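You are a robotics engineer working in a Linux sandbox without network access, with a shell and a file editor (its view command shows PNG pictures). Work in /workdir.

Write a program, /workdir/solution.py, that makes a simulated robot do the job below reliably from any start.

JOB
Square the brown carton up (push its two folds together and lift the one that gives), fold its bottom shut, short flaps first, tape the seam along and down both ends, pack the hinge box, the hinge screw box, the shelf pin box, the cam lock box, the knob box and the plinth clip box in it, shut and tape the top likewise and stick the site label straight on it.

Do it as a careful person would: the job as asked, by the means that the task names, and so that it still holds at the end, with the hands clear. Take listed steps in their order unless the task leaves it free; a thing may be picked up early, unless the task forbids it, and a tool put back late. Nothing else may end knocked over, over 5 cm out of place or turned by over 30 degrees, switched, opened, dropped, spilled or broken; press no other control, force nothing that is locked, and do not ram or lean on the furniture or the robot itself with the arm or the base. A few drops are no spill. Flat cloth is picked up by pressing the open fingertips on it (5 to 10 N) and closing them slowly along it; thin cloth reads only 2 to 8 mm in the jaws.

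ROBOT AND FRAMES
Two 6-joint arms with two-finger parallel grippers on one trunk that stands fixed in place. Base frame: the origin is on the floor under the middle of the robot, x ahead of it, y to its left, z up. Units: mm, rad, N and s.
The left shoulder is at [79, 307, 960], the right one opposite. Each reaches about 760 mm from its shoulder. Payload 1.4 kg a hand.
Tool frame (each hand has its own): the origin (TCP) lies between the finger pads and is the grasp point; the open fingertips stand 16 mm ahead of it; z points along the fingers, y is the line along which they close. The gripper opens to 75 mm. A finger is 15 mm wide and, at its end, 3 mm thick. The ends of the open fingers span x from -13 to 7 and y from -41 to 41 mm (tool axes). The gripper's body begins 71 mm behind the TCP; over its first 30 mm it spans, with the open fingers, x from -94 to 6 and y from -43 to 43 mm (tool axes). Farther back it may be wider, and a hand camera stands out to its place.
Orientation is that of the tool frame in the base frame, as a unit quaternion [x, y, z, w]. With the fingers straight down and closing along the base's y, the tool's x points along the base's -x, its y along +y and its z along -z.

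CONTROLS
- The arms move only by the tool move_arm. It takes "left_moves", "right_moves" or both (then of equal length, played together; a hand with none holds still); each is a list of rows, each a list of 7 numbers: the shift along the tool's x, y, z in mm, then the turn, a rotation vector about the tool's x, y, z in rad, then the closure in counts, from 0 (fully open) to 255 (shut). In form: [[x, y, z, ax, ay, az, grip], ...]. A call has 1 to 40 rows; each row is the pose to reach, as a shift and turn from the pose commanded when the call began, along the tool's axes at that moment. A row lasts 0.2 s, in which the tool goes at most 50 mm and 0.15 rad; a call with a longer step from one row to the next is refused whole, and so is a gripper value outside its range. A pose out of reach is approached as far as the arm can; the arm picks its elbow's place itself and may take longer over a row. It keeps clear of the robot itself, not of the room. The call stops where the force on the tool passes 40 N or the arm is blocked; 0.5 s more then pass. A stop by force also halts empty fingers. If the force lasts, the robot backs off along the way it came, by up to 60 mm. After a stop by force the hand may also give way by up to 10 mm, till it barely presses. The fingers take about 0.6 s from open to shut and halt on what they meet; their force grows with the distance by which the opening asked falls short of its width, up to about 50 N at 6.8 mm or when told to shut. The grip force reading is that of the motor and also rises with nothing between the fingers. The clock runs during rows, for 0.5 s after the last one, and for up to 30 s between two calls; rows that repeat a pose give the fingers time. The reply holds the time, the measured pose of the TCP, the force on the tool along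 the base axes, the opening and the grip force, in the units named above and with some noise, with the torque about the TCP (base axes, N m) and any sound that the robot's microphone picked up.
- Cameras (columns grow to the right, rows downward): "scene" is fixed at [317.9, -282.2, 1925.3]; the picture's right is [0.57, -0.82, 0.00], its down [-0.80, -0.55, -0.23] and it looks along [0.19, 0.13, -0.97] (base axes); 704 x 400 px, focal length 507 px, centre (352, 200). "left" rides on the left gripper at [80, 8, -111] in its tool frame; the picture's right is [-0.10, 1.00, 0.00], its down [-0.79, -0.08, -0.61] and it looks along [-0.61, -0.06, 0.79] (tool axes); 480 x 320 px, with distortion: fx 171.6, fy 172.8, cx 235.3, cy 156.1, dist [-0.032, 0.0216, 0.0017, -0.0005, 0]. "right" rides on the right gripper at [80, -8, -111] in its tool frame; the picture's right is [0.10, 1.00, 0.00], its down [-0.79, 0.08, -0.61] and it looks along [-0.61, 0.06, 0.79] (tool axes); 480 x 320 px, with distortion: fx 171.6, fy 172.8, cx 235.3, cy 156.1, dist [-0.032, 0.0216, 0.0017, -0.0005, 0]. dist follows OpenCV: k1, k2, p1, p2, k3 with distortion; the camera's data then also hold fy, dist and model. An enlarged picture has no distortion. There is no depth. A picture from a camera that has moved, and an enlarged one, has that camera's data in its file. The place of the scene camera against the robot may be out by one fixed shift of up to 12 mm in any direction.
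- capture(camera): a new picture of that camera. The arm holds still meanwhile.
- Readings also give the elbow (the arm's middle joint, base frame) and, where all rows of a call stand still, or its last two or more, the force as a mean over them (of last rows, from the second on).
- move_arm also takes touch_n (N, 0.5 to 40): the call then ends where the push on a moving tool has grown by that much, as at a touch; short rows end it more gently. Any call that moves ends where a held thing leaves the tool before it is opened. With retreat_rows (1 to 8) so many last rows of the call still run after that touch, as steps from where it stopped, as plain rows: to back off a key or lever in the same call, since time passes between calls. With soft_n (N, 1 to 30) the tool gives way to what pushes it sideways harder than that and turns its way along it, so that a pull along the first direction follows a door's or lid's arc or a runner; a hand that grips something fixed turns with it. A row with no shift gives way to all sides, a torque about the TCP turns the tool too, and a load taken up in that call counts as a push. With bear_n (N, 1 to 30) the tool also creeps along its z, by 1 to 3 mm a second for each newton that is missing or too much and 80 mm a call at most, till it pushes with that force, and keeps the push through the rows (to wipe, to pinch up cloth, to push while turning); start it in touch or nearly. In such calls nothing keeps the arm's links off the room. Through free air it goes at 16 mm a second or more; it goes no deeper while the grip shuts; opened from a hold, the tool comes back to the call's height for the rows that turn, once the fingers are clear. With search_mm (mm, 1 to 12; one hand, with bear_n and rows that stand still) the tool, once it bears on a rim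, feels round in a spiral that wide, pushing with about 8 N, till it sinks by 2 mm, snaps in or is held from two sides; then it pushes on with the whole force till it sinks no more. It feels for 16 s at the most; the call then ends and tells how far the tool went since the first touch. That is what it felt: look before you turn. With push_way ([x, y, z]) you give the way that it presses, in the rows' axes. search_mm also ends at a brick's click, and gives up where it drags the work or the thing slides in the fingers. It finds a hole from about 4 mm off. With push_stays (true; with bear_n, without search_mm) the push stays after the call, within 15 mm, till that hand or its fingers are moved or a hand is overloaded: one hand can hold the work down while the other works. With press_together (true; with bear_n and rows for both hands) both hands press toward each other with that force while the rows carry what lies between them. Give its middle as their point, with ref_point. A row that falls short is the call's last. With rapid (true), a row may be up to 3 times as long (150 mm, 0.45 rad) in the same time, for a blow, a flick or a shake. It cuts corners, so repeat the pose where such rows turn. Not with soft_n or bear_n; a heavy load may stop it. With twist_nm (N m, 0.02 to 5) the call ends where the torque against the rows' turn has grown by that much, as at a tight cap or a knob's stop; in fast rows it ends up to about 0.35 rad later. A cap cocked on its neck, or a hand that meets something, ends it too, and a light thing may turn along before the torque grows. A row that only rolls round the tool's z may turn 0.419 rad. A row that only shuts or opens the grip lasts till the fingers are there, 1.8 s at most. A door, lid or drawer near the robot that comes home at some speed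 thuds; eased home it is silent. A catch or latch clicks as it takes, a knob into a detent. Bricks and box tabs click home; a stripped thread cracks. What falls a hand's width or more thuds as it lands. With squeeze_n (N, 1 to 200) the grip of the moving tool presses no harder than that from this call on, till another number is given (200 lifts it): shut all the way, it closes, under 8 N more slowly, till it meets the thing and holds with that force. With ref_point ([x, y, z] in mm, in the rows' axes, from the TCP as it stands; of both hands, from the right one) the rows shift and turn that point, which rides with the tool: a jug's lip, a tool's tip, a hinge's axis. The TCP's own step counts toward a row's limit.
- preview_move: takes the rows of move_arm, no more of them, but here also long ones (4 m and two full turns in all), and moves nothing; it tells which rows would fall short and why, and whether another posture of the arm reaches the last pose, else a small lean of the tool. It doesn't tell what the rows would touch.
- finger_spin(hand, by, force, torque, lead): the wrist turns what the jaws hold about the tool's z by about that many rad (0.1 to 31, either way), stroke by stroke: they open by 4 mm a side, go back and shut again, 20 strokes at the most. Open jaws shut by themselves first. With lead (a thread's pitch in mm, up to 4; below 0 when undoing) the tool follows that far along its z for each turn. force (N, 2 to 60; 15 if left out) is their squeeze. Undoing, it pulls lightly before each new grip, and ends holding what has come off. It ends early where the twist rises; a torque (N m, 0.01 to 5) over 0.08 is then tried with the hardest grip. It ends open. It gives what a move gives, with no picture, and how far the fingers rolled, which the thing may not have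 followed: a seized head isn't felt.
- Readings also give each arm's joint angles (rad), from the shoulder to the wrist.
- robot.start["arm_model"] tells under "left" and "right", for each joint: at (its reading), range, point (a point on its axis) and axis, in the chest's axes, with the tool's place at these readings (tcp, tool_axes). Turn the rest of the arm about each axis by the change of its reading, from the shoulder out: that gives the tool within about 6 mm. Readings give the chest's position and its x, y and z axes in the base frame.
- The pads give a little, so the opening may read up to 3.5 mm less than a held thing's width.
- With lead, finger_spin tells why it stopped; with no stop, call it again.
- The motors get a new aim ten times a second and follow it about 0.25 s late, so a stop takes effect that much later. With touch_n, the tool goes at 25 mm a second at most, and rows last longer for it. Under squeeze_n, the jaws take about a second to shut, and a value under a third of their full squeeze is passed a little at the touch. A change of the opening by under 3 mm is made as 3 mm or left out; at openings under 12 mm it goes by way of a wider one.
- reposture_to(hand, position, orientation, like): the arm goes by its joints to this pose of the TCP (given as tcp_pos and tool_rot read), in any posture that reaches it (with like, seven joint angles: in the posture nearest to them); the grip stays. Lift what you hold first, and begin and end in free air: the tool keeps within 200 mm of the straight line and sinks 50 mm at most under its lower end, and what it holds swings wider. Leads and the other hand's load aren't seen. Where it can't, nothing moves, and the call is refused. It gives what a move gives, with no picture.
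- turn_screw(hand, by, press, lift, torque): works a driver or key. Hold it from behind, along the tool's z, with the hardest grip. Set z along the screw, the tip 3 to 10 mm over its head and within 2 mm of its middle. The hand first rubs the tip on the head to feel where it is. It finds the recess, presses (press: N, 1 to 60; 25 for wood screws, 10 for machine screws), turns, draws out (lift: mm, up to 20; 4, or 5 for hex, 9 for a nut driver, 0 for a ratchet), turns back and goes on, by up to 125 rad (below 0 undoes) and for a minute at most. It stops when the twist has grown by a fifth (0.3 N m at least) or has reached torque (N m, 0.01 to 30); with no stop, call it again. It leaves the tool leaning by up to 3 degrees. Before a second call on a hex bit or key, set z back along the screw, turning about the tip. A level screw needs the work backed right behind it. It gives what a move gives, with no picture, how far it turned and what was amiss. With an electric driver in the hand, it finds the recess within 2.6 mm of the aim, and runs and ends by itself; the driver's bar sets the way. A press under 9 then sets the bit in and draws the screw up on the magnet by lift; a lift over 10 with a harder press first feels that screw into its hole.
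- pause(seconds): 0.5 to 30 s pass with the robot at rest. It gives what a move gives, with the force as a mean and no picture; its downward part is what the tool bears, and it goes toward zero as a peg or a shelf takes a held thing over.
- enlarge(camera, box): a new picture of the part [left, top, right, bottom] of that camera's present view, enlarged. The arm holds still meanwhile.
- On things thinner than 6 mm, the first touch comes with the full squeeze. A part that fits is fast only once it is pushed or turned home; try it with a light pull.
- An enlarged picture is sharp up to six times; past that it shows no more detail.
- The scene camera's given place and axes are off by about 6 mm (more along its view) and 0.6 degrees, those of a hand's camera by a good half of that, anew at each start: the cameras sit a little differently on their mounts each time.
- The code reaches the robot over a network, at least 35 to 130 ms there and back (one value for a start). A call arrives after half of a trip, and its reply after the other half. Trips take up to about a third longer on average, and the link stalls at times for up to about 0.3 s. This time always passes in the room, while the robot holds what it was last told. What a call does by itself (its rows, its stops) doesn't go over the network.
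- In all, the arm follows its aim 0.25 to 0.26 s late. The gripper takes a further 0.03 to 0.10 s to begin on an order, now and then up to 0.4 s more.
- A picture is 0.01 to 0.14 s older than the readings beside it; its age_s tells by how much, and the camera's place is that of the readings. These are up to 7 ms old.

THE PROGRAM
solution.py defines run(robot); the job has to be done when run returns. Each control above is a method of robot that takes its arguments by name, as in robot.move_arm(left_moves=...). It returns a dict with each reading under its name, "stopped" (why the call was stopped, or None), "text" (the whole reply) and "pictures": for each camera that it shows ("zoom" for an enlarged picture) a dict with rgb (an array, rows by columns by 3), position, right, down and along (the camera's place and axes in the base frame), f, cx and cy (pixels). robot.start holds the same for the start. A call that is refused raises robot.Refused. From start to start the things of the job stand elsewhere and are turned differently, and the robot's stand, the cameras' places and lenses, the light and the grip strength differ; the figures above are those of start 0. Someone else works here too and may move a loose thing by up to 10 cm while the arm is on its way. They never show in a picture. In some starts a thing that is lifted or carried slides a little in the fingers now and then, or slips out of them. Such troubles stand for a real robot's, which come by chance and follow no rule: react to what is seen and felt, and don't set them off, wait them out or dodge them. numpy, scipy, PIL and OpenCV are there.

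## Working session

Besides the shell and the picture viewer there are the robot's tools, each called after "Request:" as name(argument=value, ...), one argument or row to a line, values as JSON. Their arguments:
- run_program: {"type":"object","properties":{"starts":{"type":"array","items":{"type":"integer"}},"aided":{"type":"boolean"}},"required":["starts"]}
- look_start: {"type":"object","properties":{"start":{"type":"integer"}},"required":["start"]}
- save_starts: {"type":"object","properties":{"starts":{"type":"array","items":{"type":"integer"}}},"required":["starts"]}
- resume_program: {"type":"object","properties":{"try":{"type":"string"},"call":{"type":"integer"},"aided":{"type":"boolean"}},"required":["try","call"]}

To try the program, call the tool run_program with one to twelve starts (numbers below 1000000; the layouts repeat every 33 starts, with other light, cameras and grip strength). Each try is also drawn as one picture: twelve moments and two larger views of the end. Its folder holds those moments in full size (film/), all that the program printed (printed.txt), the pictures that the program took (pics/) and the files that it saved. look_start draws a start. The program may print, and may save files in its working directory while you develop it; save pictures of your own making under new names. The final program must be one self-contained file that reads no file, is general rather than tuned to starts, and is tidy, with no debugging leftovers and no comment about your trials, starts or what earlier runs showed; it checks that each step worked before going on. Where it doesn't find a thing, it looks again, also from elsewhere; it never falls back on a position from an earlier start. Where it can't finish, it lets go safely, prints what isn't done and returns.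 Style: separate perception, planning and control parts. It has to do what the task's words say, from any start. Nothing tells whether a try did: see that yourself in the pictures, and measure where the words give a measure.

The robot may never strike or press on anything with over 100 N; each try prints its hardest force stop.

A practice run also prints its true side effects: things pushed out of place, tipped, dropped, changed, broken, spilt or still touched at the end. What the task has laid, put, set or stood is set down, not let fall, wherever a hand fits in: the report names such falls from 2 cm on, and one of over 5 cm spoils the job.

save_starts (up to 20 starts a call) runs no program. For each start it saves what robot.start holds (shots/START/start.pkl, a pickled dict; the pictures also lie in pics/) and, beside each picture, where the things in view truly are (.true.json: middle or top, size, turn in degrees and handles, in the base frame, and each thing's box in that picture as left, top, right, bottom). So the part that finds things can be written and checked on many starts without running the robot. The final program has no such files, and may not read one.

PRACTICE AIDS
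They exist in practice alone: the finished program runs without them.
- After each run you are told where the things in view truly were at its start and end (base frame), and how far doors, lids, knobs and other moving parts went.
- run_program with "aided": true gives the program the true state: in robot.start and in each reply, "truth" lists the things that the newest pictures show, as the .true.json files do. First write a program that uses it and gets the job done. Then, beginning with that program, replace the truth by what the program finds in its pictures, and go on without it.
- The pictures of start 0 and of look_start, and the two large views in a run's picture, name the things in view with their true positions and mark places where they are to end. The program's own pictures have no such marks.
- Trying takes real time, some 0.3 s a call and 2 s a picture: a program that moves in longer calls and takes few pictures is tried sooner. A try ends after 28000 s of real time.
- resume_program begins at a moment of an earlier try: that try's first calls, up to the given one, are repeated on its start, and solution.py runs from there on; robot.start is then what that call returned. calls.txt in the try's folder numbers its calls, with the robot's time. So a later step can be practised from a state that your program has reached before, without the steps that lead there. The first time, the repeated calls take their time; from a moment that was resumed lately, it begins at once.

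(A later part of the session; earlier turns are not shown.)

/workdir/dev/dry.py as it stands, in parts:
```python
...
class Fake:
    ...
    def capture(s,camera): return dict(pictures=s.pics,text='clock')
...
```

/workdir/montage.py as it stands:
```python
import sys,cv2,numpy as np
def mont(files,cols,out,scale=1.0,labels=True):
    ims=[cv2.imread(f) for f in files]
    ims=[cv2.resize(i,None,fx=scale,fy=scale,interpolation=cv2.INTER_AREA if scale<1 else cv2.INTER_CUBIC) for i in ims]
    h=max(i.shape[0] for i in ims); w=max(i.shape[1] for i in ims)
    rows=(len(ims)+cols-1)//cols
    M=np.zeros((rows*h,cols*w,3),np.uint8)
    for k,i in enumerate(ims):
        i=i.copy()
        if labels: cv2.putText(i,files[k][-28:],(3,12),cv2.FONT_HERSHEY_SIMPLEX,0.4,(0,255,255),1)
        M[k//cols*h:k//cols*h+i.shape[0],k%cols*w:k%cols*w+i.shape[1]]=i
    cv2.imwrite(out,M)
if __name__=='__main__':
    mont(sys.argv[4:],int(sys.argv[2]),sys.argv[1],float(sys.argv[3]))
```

Request:
run_program(
  starts=[172,173,174,175,176,177,178,179],
)

```text
start 172: the program ran to its end; ended at 891 s after 620 calls; force stops 0; side effects: site knobs was dropped, not set down; knob box was let fall 20 cm into its place; picture: runs/142_start172/film.png
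truly, at the start (base frame, mm): brown carton middle [411.0, -120.0, 742.0], turned -90.0 degrees; hinge box middle [405.0, 319.0, 758.0], turned -64.0 degrees; brown carton inside top [366.0, -120.0, 828.0], turned -90.0 degrees; hinge screw box middle [342.0, 158.0, 756.0], turned 165.0 degrees; shelf pin box middle [289.0, 64.0, 754.0], turned 177.0 degrees; cam lock box middle [524.0, 317.0, 757.0], turned -143.0 degrees; knob box middle [295.0, 280.0, 759.0], turned 122.0 degrees; plinth clip box middle [437.0, 108.0, 757.0], turned -72.0 degrees; site label middle [580.0, 127.0, 815.0], turned -111.0 degrees; brown carton left bottom flap middle [321.0, -84.0, 749.0], turned to 0.0 degrees (shut 90.0, open 0.0); brown carton front bottom flap middle [317.0, -119.0, 742.0], turned to 0.0 degrees (shut 90.0, open 0.0); brown carton left wall middle [411.0, -85.0, 749.0], turned to 2.0 degrees (shut 90.0, open 0.0); brown carton back bottom flap middle [316.0, -289.0, 752.0], turned to 0.0 degrees (shut 90.0, open 0.0); brown carton left top flap middle [501.0, -85.0, 749.0], turned to 0.0 degrees (shut 90.0, open 0.0); brown carton front top flap middle [505.0, -121.0, 742.0], turned to 0.0 degrees (shut 90.0, open 0.0); brown carton back wall middle [410.0, -290.0, 752.0], turned to 178.0 degrees (shut 90.0, open 0.0)
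truly, at the end (base frame, mm): brown carton middle [545.0, -254.0, 792.0], turned -70.0 degrees; hinge box middle [458.0, -360.0, 765.0], turned -161.0 degrees; brown carton inside top [463.0, -283.0, 748.0], turned -70.0 degrees; hinge screw box middle [521.0, -342.0, 763.0], turned 19.0 degrees; shelf pin box middle [438.0, -290.0, 759.0], turned 20.0 degrees; cam lock box middle [493.0, -272.0, 762.0], turned -160.0 degrees; knob box middle [422.0, -221.0, 766.0], turned 125.0 degrees; plinth clip box middle [436.0, -304.0, 797.0], turned -162.0 degrees; site label middle [580.0, 127.0, 815.0], turned -111.0 degrees; brown carton back top flap middle [383.0, -318.0, 886.0], turned to 0.3 degrees (shut 90.0, open 0.0)
truly, parts that move: brown carton left bottom flap turns from 90 (shut) to 0 (open) degrees: 0 at the start, 0 to 165.4 on the way, 89.7 at the end; brown carton front bottom flap turns from 90 (shut) to 0 (open) degrees: 0 at the start, -1.5 to 90.3 on the way, 90 at the end; brown carton left wall turns from 90 (shut) to 0 (open) degrees: 2 at the start, 2 to 135 on the way, 87.8 at the end; brown carton back bottom flap turns from 90 (shut) to 0 (open) degrees: 0 at the start, -3.4 to 90.3 on the way, 90 at the end; brown carton left top flap turns from 90 (shut) to 0 (open) degrees: 0 at the start, -1.8 to 128.1 on the way, 77.5 at the end; brown carton front top flap turns from 90 (shut) to 0 (open) degrees: 0 at the start, -1.8 to 1.6 on the way, 0.3 at the end; brown carton back wall turns from 90 (shut) to 0 (open) degrees: 178 at the start, 45 to 178 on the way, 92.2 at the end; brown carton back top flap turns from 90 (shut) to 0 (open) degrees: 0 at the start, -1.1 to 1.7 on the way, 0.3 at the end
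Trying again, since the fingers did not close on the hinge box as they should.
Trying again, since the knob box did not get down to its place in the carton.
Trying again, since the knob box is not to be seen.
Trying again, since the hands have no room to work on the knob box.
Trying again, since something keeps a short flap from being overbent.
Trying again, since something keeps a short flap from being overbent.
Trying again, since something keeps a short flap from being overbent.
Trying again, since something keeps a short flap from being overbent.
Stopped, since something keeps a short flap from being overbent. Not done: fold the top, tape the top, stick the label on, smooth the label down, put the tape gun back, take the hands away.

start 173: the program ran to its end; ended at 932 s after 588 calls; force stops 0; side effects: none; picture: runs/142_start173/film.png
truly, at the start (base frame, mm): brown carton middle [458.0, -141.0, 742.0], turned -69.0 degrees; hinge box middle [373.0, 278.0, 758.0], turned 46.0 degrees; brown carton inside top [417.0, -157.0, 828.0], turned -69.0 degrees; hinge screw box middle [375.0, 152.0, 756.0], turned 43.0 degrees; shelf pin box middle [346.0, 41.0, 754.0], turned -177.0 degrees; cam lock box middle [499.0, 262.0, 757.0], turned 135.0 degrees; knob box middle [540.0, 157.0, 759.0], turned -104.0 degrees; plinth clip box middle [502.0, 60.0, 757.0], turned -76.0 degrees; site label middle [648.0, 104.0, 815.0], turned -82.0 degrees; brown carton left bottom flap middle [362.0, -140.0, 749.0], turned to 0.0 degrees (shut 90.0, open 0.0); brown carton front bottom flap middle [371.0, -175.0, 742.0], turned to 0.0 degrees (shut 90.0, open 0.0); brown carton left wall middle [446.0, -108.0, 749.0], turned to 2.0 degrees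 (shut 90.0, open 0.0); brown carton back bottom flap middle [431.0, -333.0, 752.0], turned to 0.0 degrees (shut 90.0, open 0.0); brown carton back wall middle [519.0, -300.0, 752.0], turned to 178.0 degrees (shut 90.0, open 0.0); brown carton left top flap middle [530.0, -76.0, 749.0], turned to 0.0 degrees (shut 90.0, open 0.0); brown carton front top flap middle [546.0, -108.0, 742.0], turned to 0.0 degrees (shut 90.0, open 0.0)
truly, at the end (base frame, mm): brown carton middle [576.0, -276.0, 792.0], turned -67.0 degrees; hinge box middle [494.0, -389.0, 765.0], turned 23.0 degrees; brown carton inside top [497.0, -310.0, 748.0], turned -67.0 degrees; hinge screw box middle [557.0, -370.0, 763.0], turned 25.0 degrees; shelf pin box middle [467.0, -318.0, 759.0], turned 24.0 degrees; cam lock box middle [522.0, -299.0, 762.0], turned 24.0 degrees; knob box middle [467.0, -333.0, 799.0], turned -157.0 degrees; plinth clip box middle [527.0, -315.0, 797.0], turned -156.0 degrees; site label middle [467.0, -325.0, 845.0], turned -157.0 degrees
truly, parts that move: brown carton left bottom flap turns from 90 (shut) to 0 (open) degrees: 0 at the start, 0 to 163.5 on the way, 89.7 at the end; brown carton front bottom flap turns from 90 (shut) to 0 (open) degrees: 0 at the start, -2.9 to 90.3 on the way, 90 at the end; brown carton left wall turns from 90 (shut) to 0 (open) degrees: 2 at the start, 2 to 135 on the way, 89.4 at the end; brown carton back bottom flap turns from 90 (shut) to 0 (open) degrees: 0 at the start, -2.9 to 90.3 on the way, 90 at the end; brown carton back wall turns from 90 (shut) to 0 (open) degrees: 178 at the start, 45 to 178 on the way, 90.6 at the end; brown carton left top flap turns from 90 (shut) to 0 (open) degrees: 0 at the start,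 -1.5 to 163 on the way, 89.9 at the end; brown carton front top flap turns from 90 (shut) to 0 (open) degrees: 0 at the start, -1.6 to 90.3 on the way, 90.2 at the end; brown carton back top flap turns from 90 (shut) to 0 (open) degrees: 0 at the start, -0.6 to 90.3 on the way, 90.2 at the end
The carton is packed, taped and labelled.

start 174: the program ran to its end; ended at 991 s after 618 calls; force stops 0; side effects: none; picture: runs/142_start174/film.png
truly, at the start (base frame, mm): brown carton middle [442.0, -228.0, 742.0], turned -89.0 degrees; hinge box middle [271.0, 116.0, 758.0], turned -73.0 degrees; brown carton inside top [397.0, -228.0, 828.0], turned -89.0 degrees; hinge screw box middle [285.0, -12.0, 756.0], turned -115.0 degrees; shelf pin box middle [494.0, 142.0, 754.0], turned -174.0 degrees; cam lock box middle [344.0, 218.0, 757.0], turned 39.0 degrees; knob box middle [385.0, 34.0, 759.0], turned -104.0 degrees; plinth clip box middle [427.0, -55.0, 757.0], turned 93.0 degrees; site label middle [541.0, 4.0, 815.0], turned -92.0 degrees; brown carton left bottom flap middle [351.0, -194.0, 749.0], turned to 0.0 degrees (shut 90.0, open 0.0); brown carton front bottom flap middle [348.0, -229.0, 742.0], turned to 0.0 degrees (shut 90.0, open 0.0); brown carton left wall middle [441.0, -192.0, 749.0], turned to 2.0 degrees (shut 90.0, open 0.0); brown carton back bottom flap middle [351.0, -399.0, 752.0], turned to 0.0 degrees (shut 90.0, open 0.0); brown carton back wall middle [445.0, -397.0, 752.0], turned to 178.0 degrees (shut 90.0, open 0.0); brown carton left top flap middle [531.0, -191.0, 749.0], turned to 0.0 degrees (shut 90.0, open 0.0); brown carton front top flap middle [536.0, -226.0, 742.0], turned to 0.0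 degrees (shut 90.0, open 0.0)
truly, at the end (base frame, mm): brown carton middle [525.0, -281.0, 792.0], turned -65.0 degrees; hinge box middle [448.0, -392.0, 765.0], turned 25.0 degrees; hinge screw box middle [512.0, -373.0, 763.0], turned -154.0 degrees; shelf pin box middle [420.0, -326.0, 757.0], turned -154.0 degrees; cam lock box middle [473.0, -305.0, 762.0], turned 27.0 degrees; knob box middle [418.0, -338.0, 798.0], turned -155.0 degrees; plinth clip box middle [479.0, -323.0, 797.0], turned 26.0 degrees; site label middle [413.0, -339.0, 845.0], turned -155.0 degrees; brown carton back wall middle [368.0, -356.0, 792.0], turned to 90.6 degrees (shut 90.0, open 0.0); brown carton back top flap middle [407.0, -338.0, 843.0], turned to 90.2 degrees (shut 90.0, open 0.0)
truly, parts that move: brown carton left bottom flap turns from 90 (shut) to 0 (open) degrees: 0 at the start, 0 to 163.3 on the way, 89.7 at the end; brown carton front bottom flap turns from 90 (shut) to 0 (open) degrees: 0 at the start, -2.5 to 90.3 on the way, 90 at the end; brown carton left wall turns from 90 (shut) to 0 (open) degrees: 2 at the start, 2 to 135 on the way, 89.4 at the end; brown carton back bottom flap turns from 90 (shut) to 0 (open) degrees: 0 at the start, -4.6 to 90.3 on the way, 90 at the end; brown carton back wall turns from 90 (shut) to 0 (open) degrees: 178 at the start, 45 to 178 on the way, 90.6 at the end; brown carton left top flap turns from 90 (shut) to 0 (open) degrees: 0 at the start, -3.6 to 162.6 on the way, 89.9 at the end; brown carton front top flap turns from 90 (shut) to 0 (open) degrees: 0 at the start, -2.1 to 90.3 on the way, 90.2 at the end; brown carton back top flap turns from 90 (shut) to 0 (open) degrees: 0 at the start, -0.8 to 90.3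 on the way, 90.2 at the end
The carton is packed, taped and labelled.

start 175: the program ran to its end; ended at 977 s after 641 calls; force stops 0; side effects: none; picture: runs/142_start175/film.png
truly, at the start (base frame, mm): brown carton middle [495.0, -270.0, 742.0], turned -90.0 degrees; hinge box middle [407.0, 81.0, 758.0], turned -171.0 degrees; brown carton inside top [450.0, -270.0, 828.0], turned -90.0 degrees; hinge screw box middle [382.0, -9.0, 756.0], turned -92.0 degrees; shelf pin box middle [344.0, -81.0, 754.0], turned -53.0 degrees; cam lock box middle [517.0, 96.0, 757.0], turned -121.0 degrees; knob box middle [492.0, -9.0, 759.0], turned -92.0 degrees; plinth clip box middle [492.0, -88.0, 757.0], turned -89.0 degrees; site label middle [615.0, -25.0, 815.0], turned -90.0 degrees; brown carton left bottom flap middle [405.0, -235.0, 749.0], turned to 0.0 degrees (shut 90.0, open 0.0); brown carton front bottom flap middle [401.0, -270.0, 742.0], turned to 0.0 degrees (shut 90.0, open 0.0); brown carton back bottom flap middle [401.0, -440.0, 752.0], turned to 0.0 degrees (shut 90.0, open 0.0); brown carton left wall middle [495.0, -235.0, 749.0], turned to 2.0 degrees (shut 90.0, open 0.0); brown carton back wall middle [495.0, -440.0, 752.0], turned to 178.0 degrees (shut 90.0, open 0.0); brown carton left top flap middle [585.0, -235.0, 749.0], turned to 0.0 degrees (shut 90.0, open 0.0); brown carton front top flap middle [589.0, -270.0, 742.0], turned to 0.0 degrees (shut 90.0, open 0.0)
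truly, at the end (base frame, mm): brown carton middle [557.0, -278.0, 792.0], turned -67.0 degrees; hinge box middle [481.0, -386.0, 765.0], turned 24.0 degrees; hinge screw box middle [544.0, -368.0, 763.0], turned -156.0 degrees; shelf pin box middle [452.0, -316.0, 759.0], turned -154.0 degrees; cam lock box middle [507.0, -299.0, 762.0], turned -155.0 degrees; knob box middle [452.0, -334.0, 799.0], turned -156.0 degrees; plinth clip box middle [512.0, -315.0, 797.0], turned -156.0 degrees; site label middle [444.0, -333.0, 845.0], turned -157.0 degrees; brown carton back wall middle [398.0, -348.0, 792.0], turned to 90.4 degrees (shut 90.0, open 0.0)
truly, parts that move: brown carton left bottom flap turns from 90 (shut) to 0 (open) degrees: 0 at the start, 0 to 162.9 on the way, 89.7 at the end; brown carton front bottom flap turns from 90 (shut) to 0 (open) degrees: 0 at the start, -1.5 to 90.3 on the way, 90 at the end; brown carton back bottom flap turns from 90 (shut) to 0 (open) degrees: 0 at the start, -2 to 90.3 on the way, 90 at the end; brown carton left wall turns from 90 (shut) to 0 (open) degrees: 2 at the start, 2 to 135 on the way, 89.6 at the end; brown carton back wall turns from 90 (shut) to 0 (open) degrees: 178 at the start, 45 to 178 on the way, 90.4 at the end; brown carton left top flap turns from 90 (shut) to 0 (open) degrees: 0 at the start, -1.4 to 162.6 on the way, 89.9 at the end; brown carton front top flap turns from 90 (shut) to 0 (open) degrees: 0 at the start, -1.8 to 90.3 on the way, 90.2 at the end; brown carton back top flap turns from 90 (shut) to 0 (open) degrees: 0 at the start, -0.4 to 90.3 on the way, 90.2 at the end
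Trying again, since the fingers did not close on the hinge screw box as they should.
Trying again, since stopped in row 1 (left hand): the held thing left the tool; the commanded pose is now the measured one.
Trying again, since stopped in row 6 (right hand): the held thing left the tool; the commanded pose is now the measured one.
The carton is packed, taped and labelled.

start 176: the program ran to its end; ended at 1047 s after 641 calls; force stops 1, the hardest at 40 N; side effects: none; picture: runs/142_start176/film.png
truly, at the start (base frame, mm): brown carton middle [468.0, -124.0, 742.0], turned -77.0 degrees; hinge box middle [343.0, 317.0, 758.0], turned -158.0 degrees; brown carton inside top [424.0, -133.0, 828.0], turned -77.0 degrees; hinge screw box middle [368.0, 219.0, 756.0], turned -72.0 degrees; shelf pin box middle [297.0, 101.0, 754.0], turned -90.0 degrees; cam lock box middle [467.0, 202.0, 757.0], turned -28.0 degrees; knob box middle [518.0, 332.0, 759.0], turned 1.0 degrees; plinth clip box middle [416.0, 58.0, 757.0], turned 125.0 degrees; site label middle [562.0, 189.0, 815.0], turned -89.0 degrees; brown carton left bottom flap middle [372.0, -109.0, 749.0], turned to 0.0 degrees (shut 90.0, open 0.0); brown carton front bottom flap middle [376.0, -144.0, 742.0], turned to 0.0 degrees (shut 90.0, open 0.0); brown carton left wall middle [460.0, -89.0, 749.0], turned to 2.0 degrees (shut 90.0, open 0.0); brown carton back bottom flap middle [414.0, -310.0, 752.0], turned to 0.0 degrees (shut 90.0, open 0.0); brown carton left top flap middle [548.0, -70.0, 749.0], turned to 0.0 degrees (shut 90.0, open 0.0); brown carton back wall middle [505.0, -289.0, 752.0], turned to 178.0 degrees (shut 90.0, open 0.0); brown carton front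 top flap middle [559.0, -103.0, 742.0], turned to 0.0 degrees (shut 90.0, open 0.0)
truly, at the end (base frame, mm): brown carton middle [571.0, -285.0, 792.0], turned -70.0 degrees; hinge box middle [487.0, -397.0, 765.0], turned -159.0 degrees; hinge screw box middle [549.0, -378.0, 763.0], turned -159.0 degrees; shelf pin box middle [463.0, -321.0, 757.0], turned -158.0 degrees; cam lock box middle [524.0, -321.0, 799.0], turned 20.0 degrees; plinth clip box middle [461.0, -334.0, 795.0], turned 20.0 degrees; site label middle [457.0, -334.0, 845.0], turned -160.0 degrees
truly, parts that move: brown carton left bottom flap turns from 90 (shut) to 0 (open) degrees: 0 at the start, 0 to 166.2 on the way, 89.7 at the end; brown carton front bottom flap turns from 90 (shut) to 0 (open) degrees: 0 at the start, -1.1 to 90.3 on the way, 90 at the end; brown carton left wall turns from 90 (shut) to 0 (open) degrees: 2 at the start, 2 to 135 on the way, 89.4 at the end; brown carton back bottom flap turns from 90 (shut) to 0 (open) degrees: 0 at the start, -2 to 90.3 on the way, 90 at the end; brown carton left top flap turns from 90 (shut) to 0 (open) degrees: 0 at the start, -1.5 to 163.2 on the way, 89.9 at the end; brown carton back wall turns from 90 (shut) to 0 (open) degrees: 178 at the start, 45 to 178 on the way, 90.6 at the end; brown carton front top flap turns from 90 (shut) to 0 (open) degrees: 0 at the start, -1.9 to 90.3 on the way, 90.2 at the end; brown carton right bottom flap turns from 90 (shut) to 0 (open) degrees: -0 at the start, -0 to 108.9 on the way, 89.8 at the end
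Trying again, since stopped in row 7 (right hand): the force on the tool passed its limit at 40 N (the readings are from after the stop); the commanded pose is now the measured one.
Trying again, since the cam lock box is not where it was.
The carton is packed, taped and labelled.

start 177: the program ran to its end; ended at 962 s after 593 calls; force stops 0; side effects: none; picture: runs/142_start177/film.png
truly, at the start (base frame, mm): brown carton middle [507.0, -183.0, 742.0], turned -64.0 degrees; hinge box middle [573.0, 121.0, 758.0], turned 58.0 degrees; brown carton inside top [467.0, -203.0, 828.0], turned -64.0 degrees; hinge screw box middle [445.0, 152.0, 756.0], turned 109.0 degrees; shelf pin box middle [409.0, 41.0, 754.0], turned -112.0 degrees; cam lock box middle [467.0, 262.0, 757.0], turned -78.0 degrees; knob box middle [531.0, 6.0, 759.0], turned 102.0 degrees; plinth clip box middle [650.0, 257.0, 757.0], turned 68.0 degrees; site label middle [727.0, -18.0, 815.0], turned -58.0 degrees; brown carton left bottom flap middle [411.0, -191.0, 749.0], turned to 0.0 degrees (shut 90.0, open 0.0); brown carton front bottom flap middle [423.0, -225.0, 742.0], turned to 0.0 degrees (shut 90.0, open 0.0); brown carton left wall middle [492.0, -152.0, 749.0], turned to 2.0 degrees (shut 90.0, open 0.0); brown carton left top flap middle [572.0, -112.0, 749.0], turned to 0.0 degrees (shut 90.0, open 0.0); brown carton back bottom flap middle [498.0, -377.0, 752.0], turned to 0.0 degrees (shut 90.0, open 0.0); brown carton front top flap middle [591.0, -142.0, 742.0], turned to 0.0 degrees (shut 90.0, open 0.0); brown carton back wall middle [582.0, -335.0, 752.0], turned to 178.0 degrees (shut 90.0, open 0.0)
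truly, at the end (base frame, mm): brown carton middle [554.0, -269.0, 792.0], turned -65.0 degrees; hinge box middle [476.0, -382.0, 765.0], turned 25.0 degrees; hinge screw box middle [538.0, -364.0, 763.0], turned 25.0 degrees; shelf pin box middle [446.0, -315.0, 757.0], turned -153.0 degrees; cam lock box middle [499.0, -294.0, 764.0], turned -152.0 degrees; knob box middle [447.0, -327.0, 798.0], turned 25.0 degrees; plinth clip box middle [506.0, -308.0, 798.0], turned 27.0 degrees; site label middle [436.0, -317.0, 845.0], turned 26.0 degrees
truly, parts that move: brown carton left bottom flap turns from 90 (shut) to 0 (open) degrees: 0 at the start, 0 to 164.2 on the way, 89.7 at the end; brown carton front bottom flap turns from 90 (shut) to 0 (open) degrees: 0 at the start, -1.3 to 90.3 on the way, 90 at the end; brown carton left wall turns from 90 (shut) to 0 (open) degrees: 2 at the start, 2 to 135 on the way, 89.5 at the end; brown carton left top flap turns from 90 (shut) to 0 (open) degrees: 0 at the start, -1.4 to 160 on the way, 89.9 at the end; brown carton back bottom flap turns from 90 (shut) to 0 (open) degrees: 0 at the start, -2.1 to 90.3 on the way, 90 at the end; brown carton front top flap turns from 90 (shut) to 0 (open) degrees: 0 at the start, -1.6 to 90.3 on the way, 90.2 at the end; brown carton back wall turns from 90 (shut) to 0 (open) degrees: 178 at the start, 45 to 178 on the way, 90.5 at the end; brown carton back top flap turns from 90 (shut) to 0 (open) degrees: 0 at the start, -1 to 90.3 on the way, 90.2 at the end
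The carton is packed, taped and labelled.

start 178: the program ran to its end; ended at 1078 s after 710 calls; force stops 0; side effects: none; picture: runs/142_start178/film.png
truly, at the start (base frame, mm): brown carton middle [395.0, -220.0, 742.0], turned -90.0 degrees; hinge box middle [438.0, 201.0, 758.0], turned 6.0 degrees; brown carton inside top [350.0, -220.0, 828.0], turned -90.0 degrees; hinge screw box middle [255.0, 36.0, 756.0], turned -116.0 degrees; shelf pin box middle [282.0, -38.0, 754.0], turned -89.0 degrees; cam lock box middle [386.0, 72.0, 757.0], turned 141.0 degrees; knob box middle [291.0, 173.0, 759.0], turned -16.0 degrees; plinth clip box middle [392.0, -38.0, 757.0], turned -89.0 degrees; site label middle [515.0, 25.0, 815.0], turned -90.0 degrees; brown carton front bottom flap middle [301.0, -220.0, 742.0], turned to 0.0 degrees (shut 90.0, open 0.0); brown carton left bottom flap middle [305.0, -185.0, 749.0], turned to 0.0 degrees (shut 90.0, open 0.0); brown carton left wall middle [395.0, -185.0, 749.0], turned to 2.0 degrees (shut 90.0, open 0.0); brown carton back bottom flap middle [301.0, -390.0, 752.0], turned to 0.0 degrees (shut 90.0, open 0.0); brown carton back wall middle [395.0, -390.0, 752.0], turned to 178.0 degrees (shut 90.0, open 0.0); brown carton front top flap middle [489.0, -220.0, 742.0], turned to 0.0 degrees (shut 90.0, open 0.0); brown carton left top flap middle [485.0, -185.0, 749.0], turned to 0.0 degrees (shut 90.0, open 0.0)
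truly, at the end (base frame, mm): brown carton middle [549.0, -288.0, 792.0], turned -67.0 degrees; hinge box middle [467.0, -397.0, 765.0], turned -157.0 degrees; hinge screw box middle [530.0, -378.0, 763.0], turned 24.0 degrees; shelf pin box middle [444.0, -328.0, 757.0], turned -157.0 degrees; cam lock box middle [496.0, -311.0, 762.0], turned 24.0 degrees; knob box middle [437.0, -344.0, 798.0], turned -157.0 degrees; plinth clip box middle [501.0, -325.0, 797.0], turned -157.0 degrees; site label middle [436.0, -343.0, 845.0], turned -156.0 degrees; brown carton back wall middle [390.0, -357.0, 792.0], turned to 90.2 degrees (shut 90.0, open 0.0)
truly, parts that move: brown carton front bottom flap turns from 90 (shut) to 0 (open) degrees: 0 at the start, -1.3 to 90.3 on the way, 90 at the end; brown carton left bottom flap turns from 90 (shut) to 0 (open) degrees: 0 at the start, 0 to 164.2 on the way, 89.7 at the end; brown carton left wall turns from 90 (shut) to 0 (open) degrees: 2 at the start, 2 to 135 on the way, 89.8 at the end; brown carton back bottom flap turns from 90 (shut) to 0 (open) degrees: 0 at the start, -5.5 to 90.3 on the way, 90 at the end; brown carton back wall turns from 90 (shut) to 0 (open) degrees: 178 at the start, 45 to 178 on the way, 90.2 at the end; brown carton front top flap turns from 90 (shut) to 0 (open) degrees: 0 at the start, -1.8 to 90.3 on the way, 90.2 at the end; brown carton left top flap turns from 90 (shut) to 0 (open) degrees: 0 at the start, -1.5 to 161.5 on the way, 89.9 at the end; brown carton back top flap turns from 90 (shut) to 0 (open) degrees: 0 at the start, -0.8 to 90.3 on the way, 90.2 at the end
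Trying again, since stopped in row 7 (right hand): the held thing left the tool; the commanded pose is now the measured one.
Trying again, since stopped in row 6 (right hand): the held thing left the tool; the commanded pose is now the measured one.
Trying again, since stopped in row 1 (left hand): the held thing left the tool; the commanded pose is now the measured one.
Trying again, since the plinth clip box is not where it was.
Trying again, since stopped in row 13 (right hand): the held thing left the tool; the commanded pose is now the measured one.
The carton is packed, taped and labelled.

start 179: the program ran to its end; ended at 965 s after 616 calls; force stops 0; side effects: none; picture: runs/142_start179/film.png
truly, at the start (base frame, mm): brown carton middle [543.0, -229.0, 742.0], turned -100.0 degrees; hinge box middle [550.0, 87.0, 758.0], turned 39.0 degrees; brown carton inside top [499.0, -221.0, 828.0], turned -100.0 degrees; hinge screw box middle [407.0, -43.0, 756.0], turned -27.0 degrees; shelf pin box middle [427.0, 45.0, 754.0], turned -85.0 degrees; cam lock box middle [732.0, 103.0, 757.0], turned -158.0 degrees; knob box middle [546.0, -20.0, 759.0], turned 63.0 degrees; plinth clip box middle [458.0, 199.0, 757.0], turned -160.0 degrees; site label middle [691.0, -26.0, 815.0], turned -105.0 degrees; brown carton front bottom flap middle [451.0, -212.0, 742.0], turned to 0.0 degrees (shut 90.0, open 0.0); brown carton left bottom flap middle [461.0, -178.0, 749.0], turned to 0.0 degrees (shut 90.0, open 0.0); brown carton back bottom flap middle [420.0, -379.0, 752.0], turned to 0.0 degrees (shut 90.0, open 0.0); brown carton left wall middle [550.0, -195.0, 749.0], turned to 2.0 degrees (shut 90.0, open 0.0); brown carton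 back wall middle [512.0, -396.0, 752.0], turned to 178.0 degrees (shut 90.0, open 0.0); brown carton left top flap middle [638.0, -211.0, 749.0], turned to 0.0 degrees (shut 90.0, open 0.0); brown carton front top flap middle [636.0, -246.0, 742.0], turned to 0.0 degrees (shut 90.0, open 0.0)
truly, at the end (base frame, mm): brown carton middle [563.0, -312.0, 792.0], turned -69.0 degrees; hinge box middle [479.0, -420.0, 765.0], turned 20.0 degrees; hinge screw box middle [543.0, -405.0, 763.0], turned -158.0 degrees; shelf pin box middle [452.0, -350.0, 757.0], turned -158.0 degrees; knob box middle [505.0, -333.0, 764.0], turned 22.0 degrees; plinth clip box middle [449.0, -358.0, 795.0], turned -158.0 degrees; site label middle [447.0, -362.0, 845.0], turned -159.0 degrees; brown carton back wall middle [401.0, -375.0, 792.0], turned to 90.3 degrees (shut 90.0, open 0.0)
truly, parts that move: brown carton front bottom flap turns from 90 (shut) to 0 (open) degrees: 0 at the start, -1.9 to 90.3 on the way, 90 at the end; brown carton left bottom flap turns from 90 (shut) to 0 (open) degrees: 0 at the start, 0 to 166.6 on the way, 89.7 at the end; brown carton back bottom flap turns from 90 (shut) to 0 (open) degrees: 0 at the start, -4.7 to 90.3 on the way, 90 at the end; brown carton left wall turns from 90 (shut) to 0 (open) degrees: 2 at the start, 2 to 135 on the way, 89.7 at the end; brown carton back wall turns from 90 (shut) to 0 (open) degrees: 178 at the start, 45 to 178 on the way, 90.3 at the end; brown carton left top flap turns from 90 (shut) to 0 (open) degrees: 0 at the start, -2 to 165.3 on the way, 90 at the end; brown carton front top flap turns from 90 (shut) to 0 (open) degrees: 0 at the start, -1.6 to 90.3 on the way, 90.2 at the end; brown carton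 back top flap turns from 90 (shut) to 0 (open) degrees: 0 at the start, -1 to 90.3 on the way, 90.2 at the end
The carton is packed, taped and labelled.
```

```bash
cd /workdir; cat callpics.py scenes.py tr.sh; awk '$1>=420 && $1<=540 {printf "%s:%s:%s ", $1,$2,substr($4,1,1)}' runs/142_start172/calls.txt
```

```text
import sys,glob,subprocess
run=sys.argv[1]; calls=list(map(int,sys.argv[2:]))
en=[int(l.split()[0]) for l in open(f'/workdir/runs/{run}/calls.txt') if 'enlarge' in l]
pics=sorted(glob.glob(f'/workdir/runs/{run}/pics/*_zoom.png'))
m=dict(zip(en,pics)); print(len(en),len(pics))
fs=[m[c] for c in calls if c in m]; print(fs)
subprocess.run(['python3','/workdir/montage.py','/tmp/m.png','3','0.8',*fs])
import sys,glob,json
from PIL import Image, ImageDraw
run,a,b=sys.argv[1],int(sys.argv[2]),int(sys.argv[3]); allcams=len(sys.argv)>4
L=[l.split() for l in open(f'/workdir/runs/{run}/calls.txt') if 'enlarge' in l]
pics=sorted(glob.glob(f'/workdir/runs/{run}/pics/*_zoom.png'),key=lambda f:int(f.split('/')[-1].split('_')[0]))
sel=[(l,f) for l,f in zip(L,pics) if a<=int(l[0])<=b and (allcams or json.load(open(f[:-4]+'.json'))['position'][2]>1500)]
W,H,C=300,175,6
m=Image.new('RGB',(W*C,H*((len(sel)+C-1)//C)))
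for k,(l,f) in enumerate(sel):
    im=Image.open(f).convert('RGB'); im.thumbnail((W,H)); ImageDraw.Draw(im).text((2,2),' '.join(l[:3]),fill='yellow'); m.paste(im,((k%C)*W,(k//C)*H))
m.save('/tmp/m.png'); print(len(sel))
#!/bin/bash
# tr.sh RUN PATTERN BEFORE AFTER
awk '!/ saw /{if(p)print p; p=""; print; next} {p=$0}' /workdir/runs/$1/log.txt | grep -E -B${3:-10} -A${4:-8} "$2" | cut -c1-190
420:651.6:m 421:653.2:m 422:653.2:e 423:653.3:e 424:653.4:e 425:653.4:e 426:657.8:m 427:660.2:m 428:661.5:m 429:661.6:e 430:661.7:e 431:661.7:e 432:665.9:m 433:667.0:m 434:668.2:m 435:668.2:e 436:668.3:e 437:668.4:e 438:668.7:e 439:668.8:e 440:668.8:e 441:668.9:e 442:669.0:e 443:669.0:e 444:670.5:m 445:671.8:m 446:673.0:m 447:673.0:e 448:673.1:e 449:673.1:e 450:674.6:m 451:676.0:m 452:677.2:m 453:677.4:e 454:677.4:e 455:677.5:e 456:678.5:m 457:680.2:m 458:682.0:m 459:682.0:e 460:682.1:e 461:682.2:e 462:682.4:e 463:682.4:e 464:682.5:e 465:682.6:e 466:682.6:e 467:682.7:e 468:685.4:m 469:686.6:m 470:690.6:m 471:691.9:m 472:692.0:e 473:692.0:e 474:692.7:e 475:695.8:m 476:695.9:e 477:695.9:e 478:697.9:m 479:700.9:m 480:702.6:m 481:703.8:m 482:706.0:m 483:707.5:m 484:707.5:e 485:707.7:e 486:710.3:m 487:714.9:m 488:714.9:e 489:715.0:e 490:715.0:e 491:717.1:m 492:720.2:m 493:722.0:m 494:728.4:m 495:728.5:e 496:728.5:e 497:728.6:e 498:730.5:m 499:732.3:m 500:735.0:m 501:737.5:m 502:739.2:m 503:740.8:m 504:744.2:m 505:747.2:m 506:747.2:e 507:747.3:e 508:747.4:e 509:748.7:m 510:750.5:m 511:753.6:m 512:757.2:m 513:762.2:m 514:763.8:m 515:768.6:m 516:771.5:m 517:773.7:m 518:773.7:e 519:773.8:e 520:773.8:e 521:774.1:e 522:774.2:e 523:774.2:e 524:777.9:m 525:781.7:m 526:781.7:e 527:781.8:e 528:781.8:e 529:784.6:m 530:787.0:m 531:788.9:m 532:789.7:m 533:791.4:m 534:793.2:m 535:794.3:m 536:796.3:m 537:797.9:m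 538:798.0:e 539:798.0:e 540:798.1:e 
```

View /workdir/runs/142_start172/film.png

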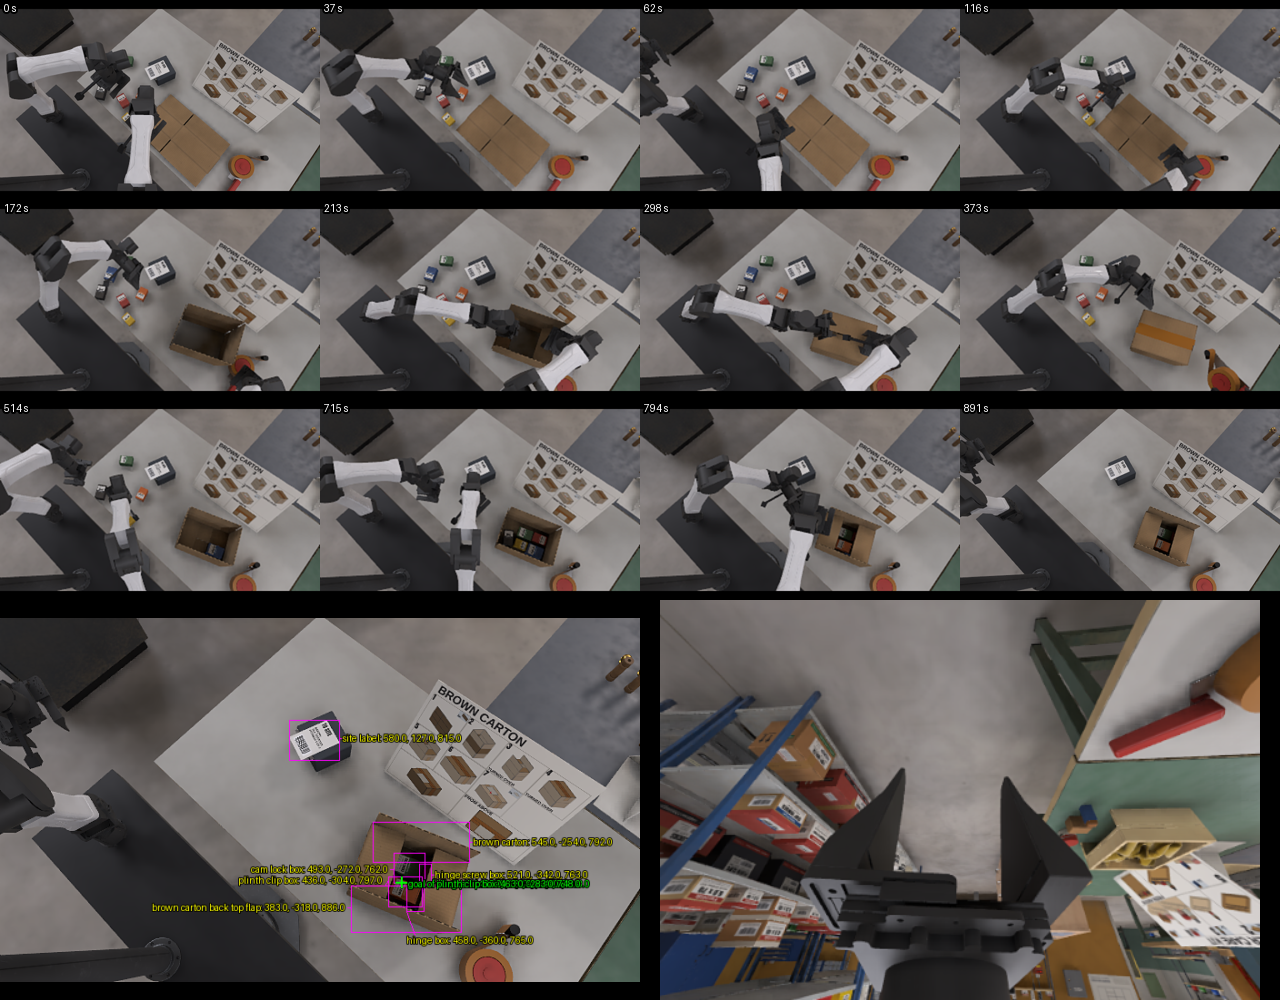

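```bash
cd /workdir; awk '$1>=350 && $1<=426 {printf "%s:%s:%s ", $1,$2,substr($4,1,1)}' runs/142_start172/calls.txt; python3 scenes.py 142_start172 365 432 all
```

```text
350:539.3:m 351:541.0:m 352:545.2:m 353:547.4:m 354:547.4:e 355:547.5:e 356:547.5:e 357:549.7:m 358:551.4:m 359:554.4:m 360:556.4:m 361:556.4:e 362:556.5:e 363:558.5:m 364:561.8:m 365:563.5:m 366:566.1:m 367:568.2:m 368:569.8:m 369:569.8:e 370:569.9:e 371:572.3:m 372:575.5:m 373:575.5:e 374:575.6:e 375:575.6:e 376:577.7:m 377:580.6:m 378:582.4:m 379:585.8:m 380:585.8:e 381:585.9:e 382:585.9:e 383:588.2:m 384:589.9:m 385:592.9:m 386:596.3:m 387:596.4:e 388:596.4:e 389:598.5:m 390:601.7:m 391:603.4:m 392:605.6:m 393:607.7:m 394:609.3:m 395:609.3:e 396:609.4:e 397:611.9:m 398:615.1:m 399:615.1:e 400:615.2:e 401:615.3:e 402:617.3:m 403:620.2:m 404:622.0:m 405:628.4:m 406:628.5:e 407:628.5:e 408:628.6:e 409:630.5:m 410:632.3:m 411:634.4:m 412:635.2:m 413:636.9:m 414:641.2:m 415:645.2:m 416:646.3:m 417:647.1:r 418:648.7:m 419:649.5:r 420:651.6:m 421:653.2:m 422:653.2:e 423:653.3:e 424:653.4:e 425:653.4:e 426:657.8:m 25
```

View /tmp/m.png

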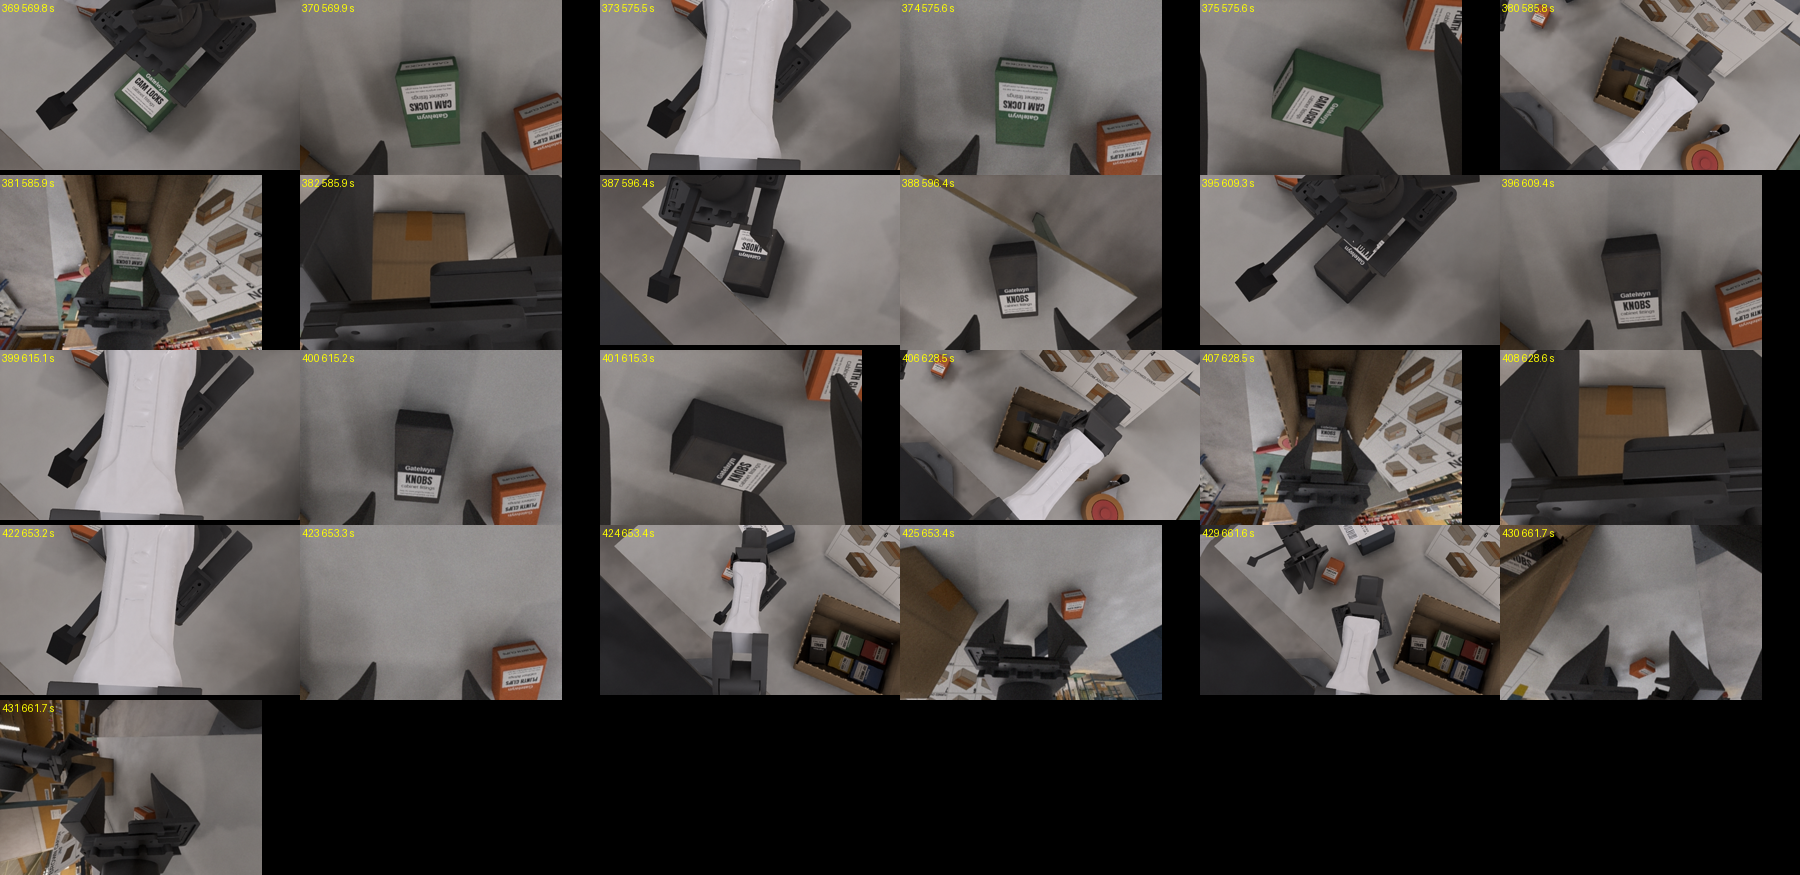

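```bash
cd /workdir; python3 callpics.py 142_start172 381 407 406 400 401 424; cp solution.py /tmp/final13.py; cat > solution.py <<'E'
import cv2
def run(robot):
    print(robot.start['text'])
    for cam in ('right', 'scene'):
        r = robot.capture(camera=cam)
        for t in r['truth']:
            if 'box' in t['name']: print(cam, {k: v for k, v in t.items() if k != 'box'})
E
```

```text
244 244
['/workdir/runs/142_start172/pics/425_zoom.png', '/workdir/runs/142_start172/pics/452_zoom.png', '/workdir/runs/142_start172/pics/451_zoom.png', '/workdir/runs/142_start172/pics/445_zoom.png', '/workdir/runs/142_start172/pics/446_zoom.png', '/workdir/runs/142_start172/pics/470_zoom.png']
```

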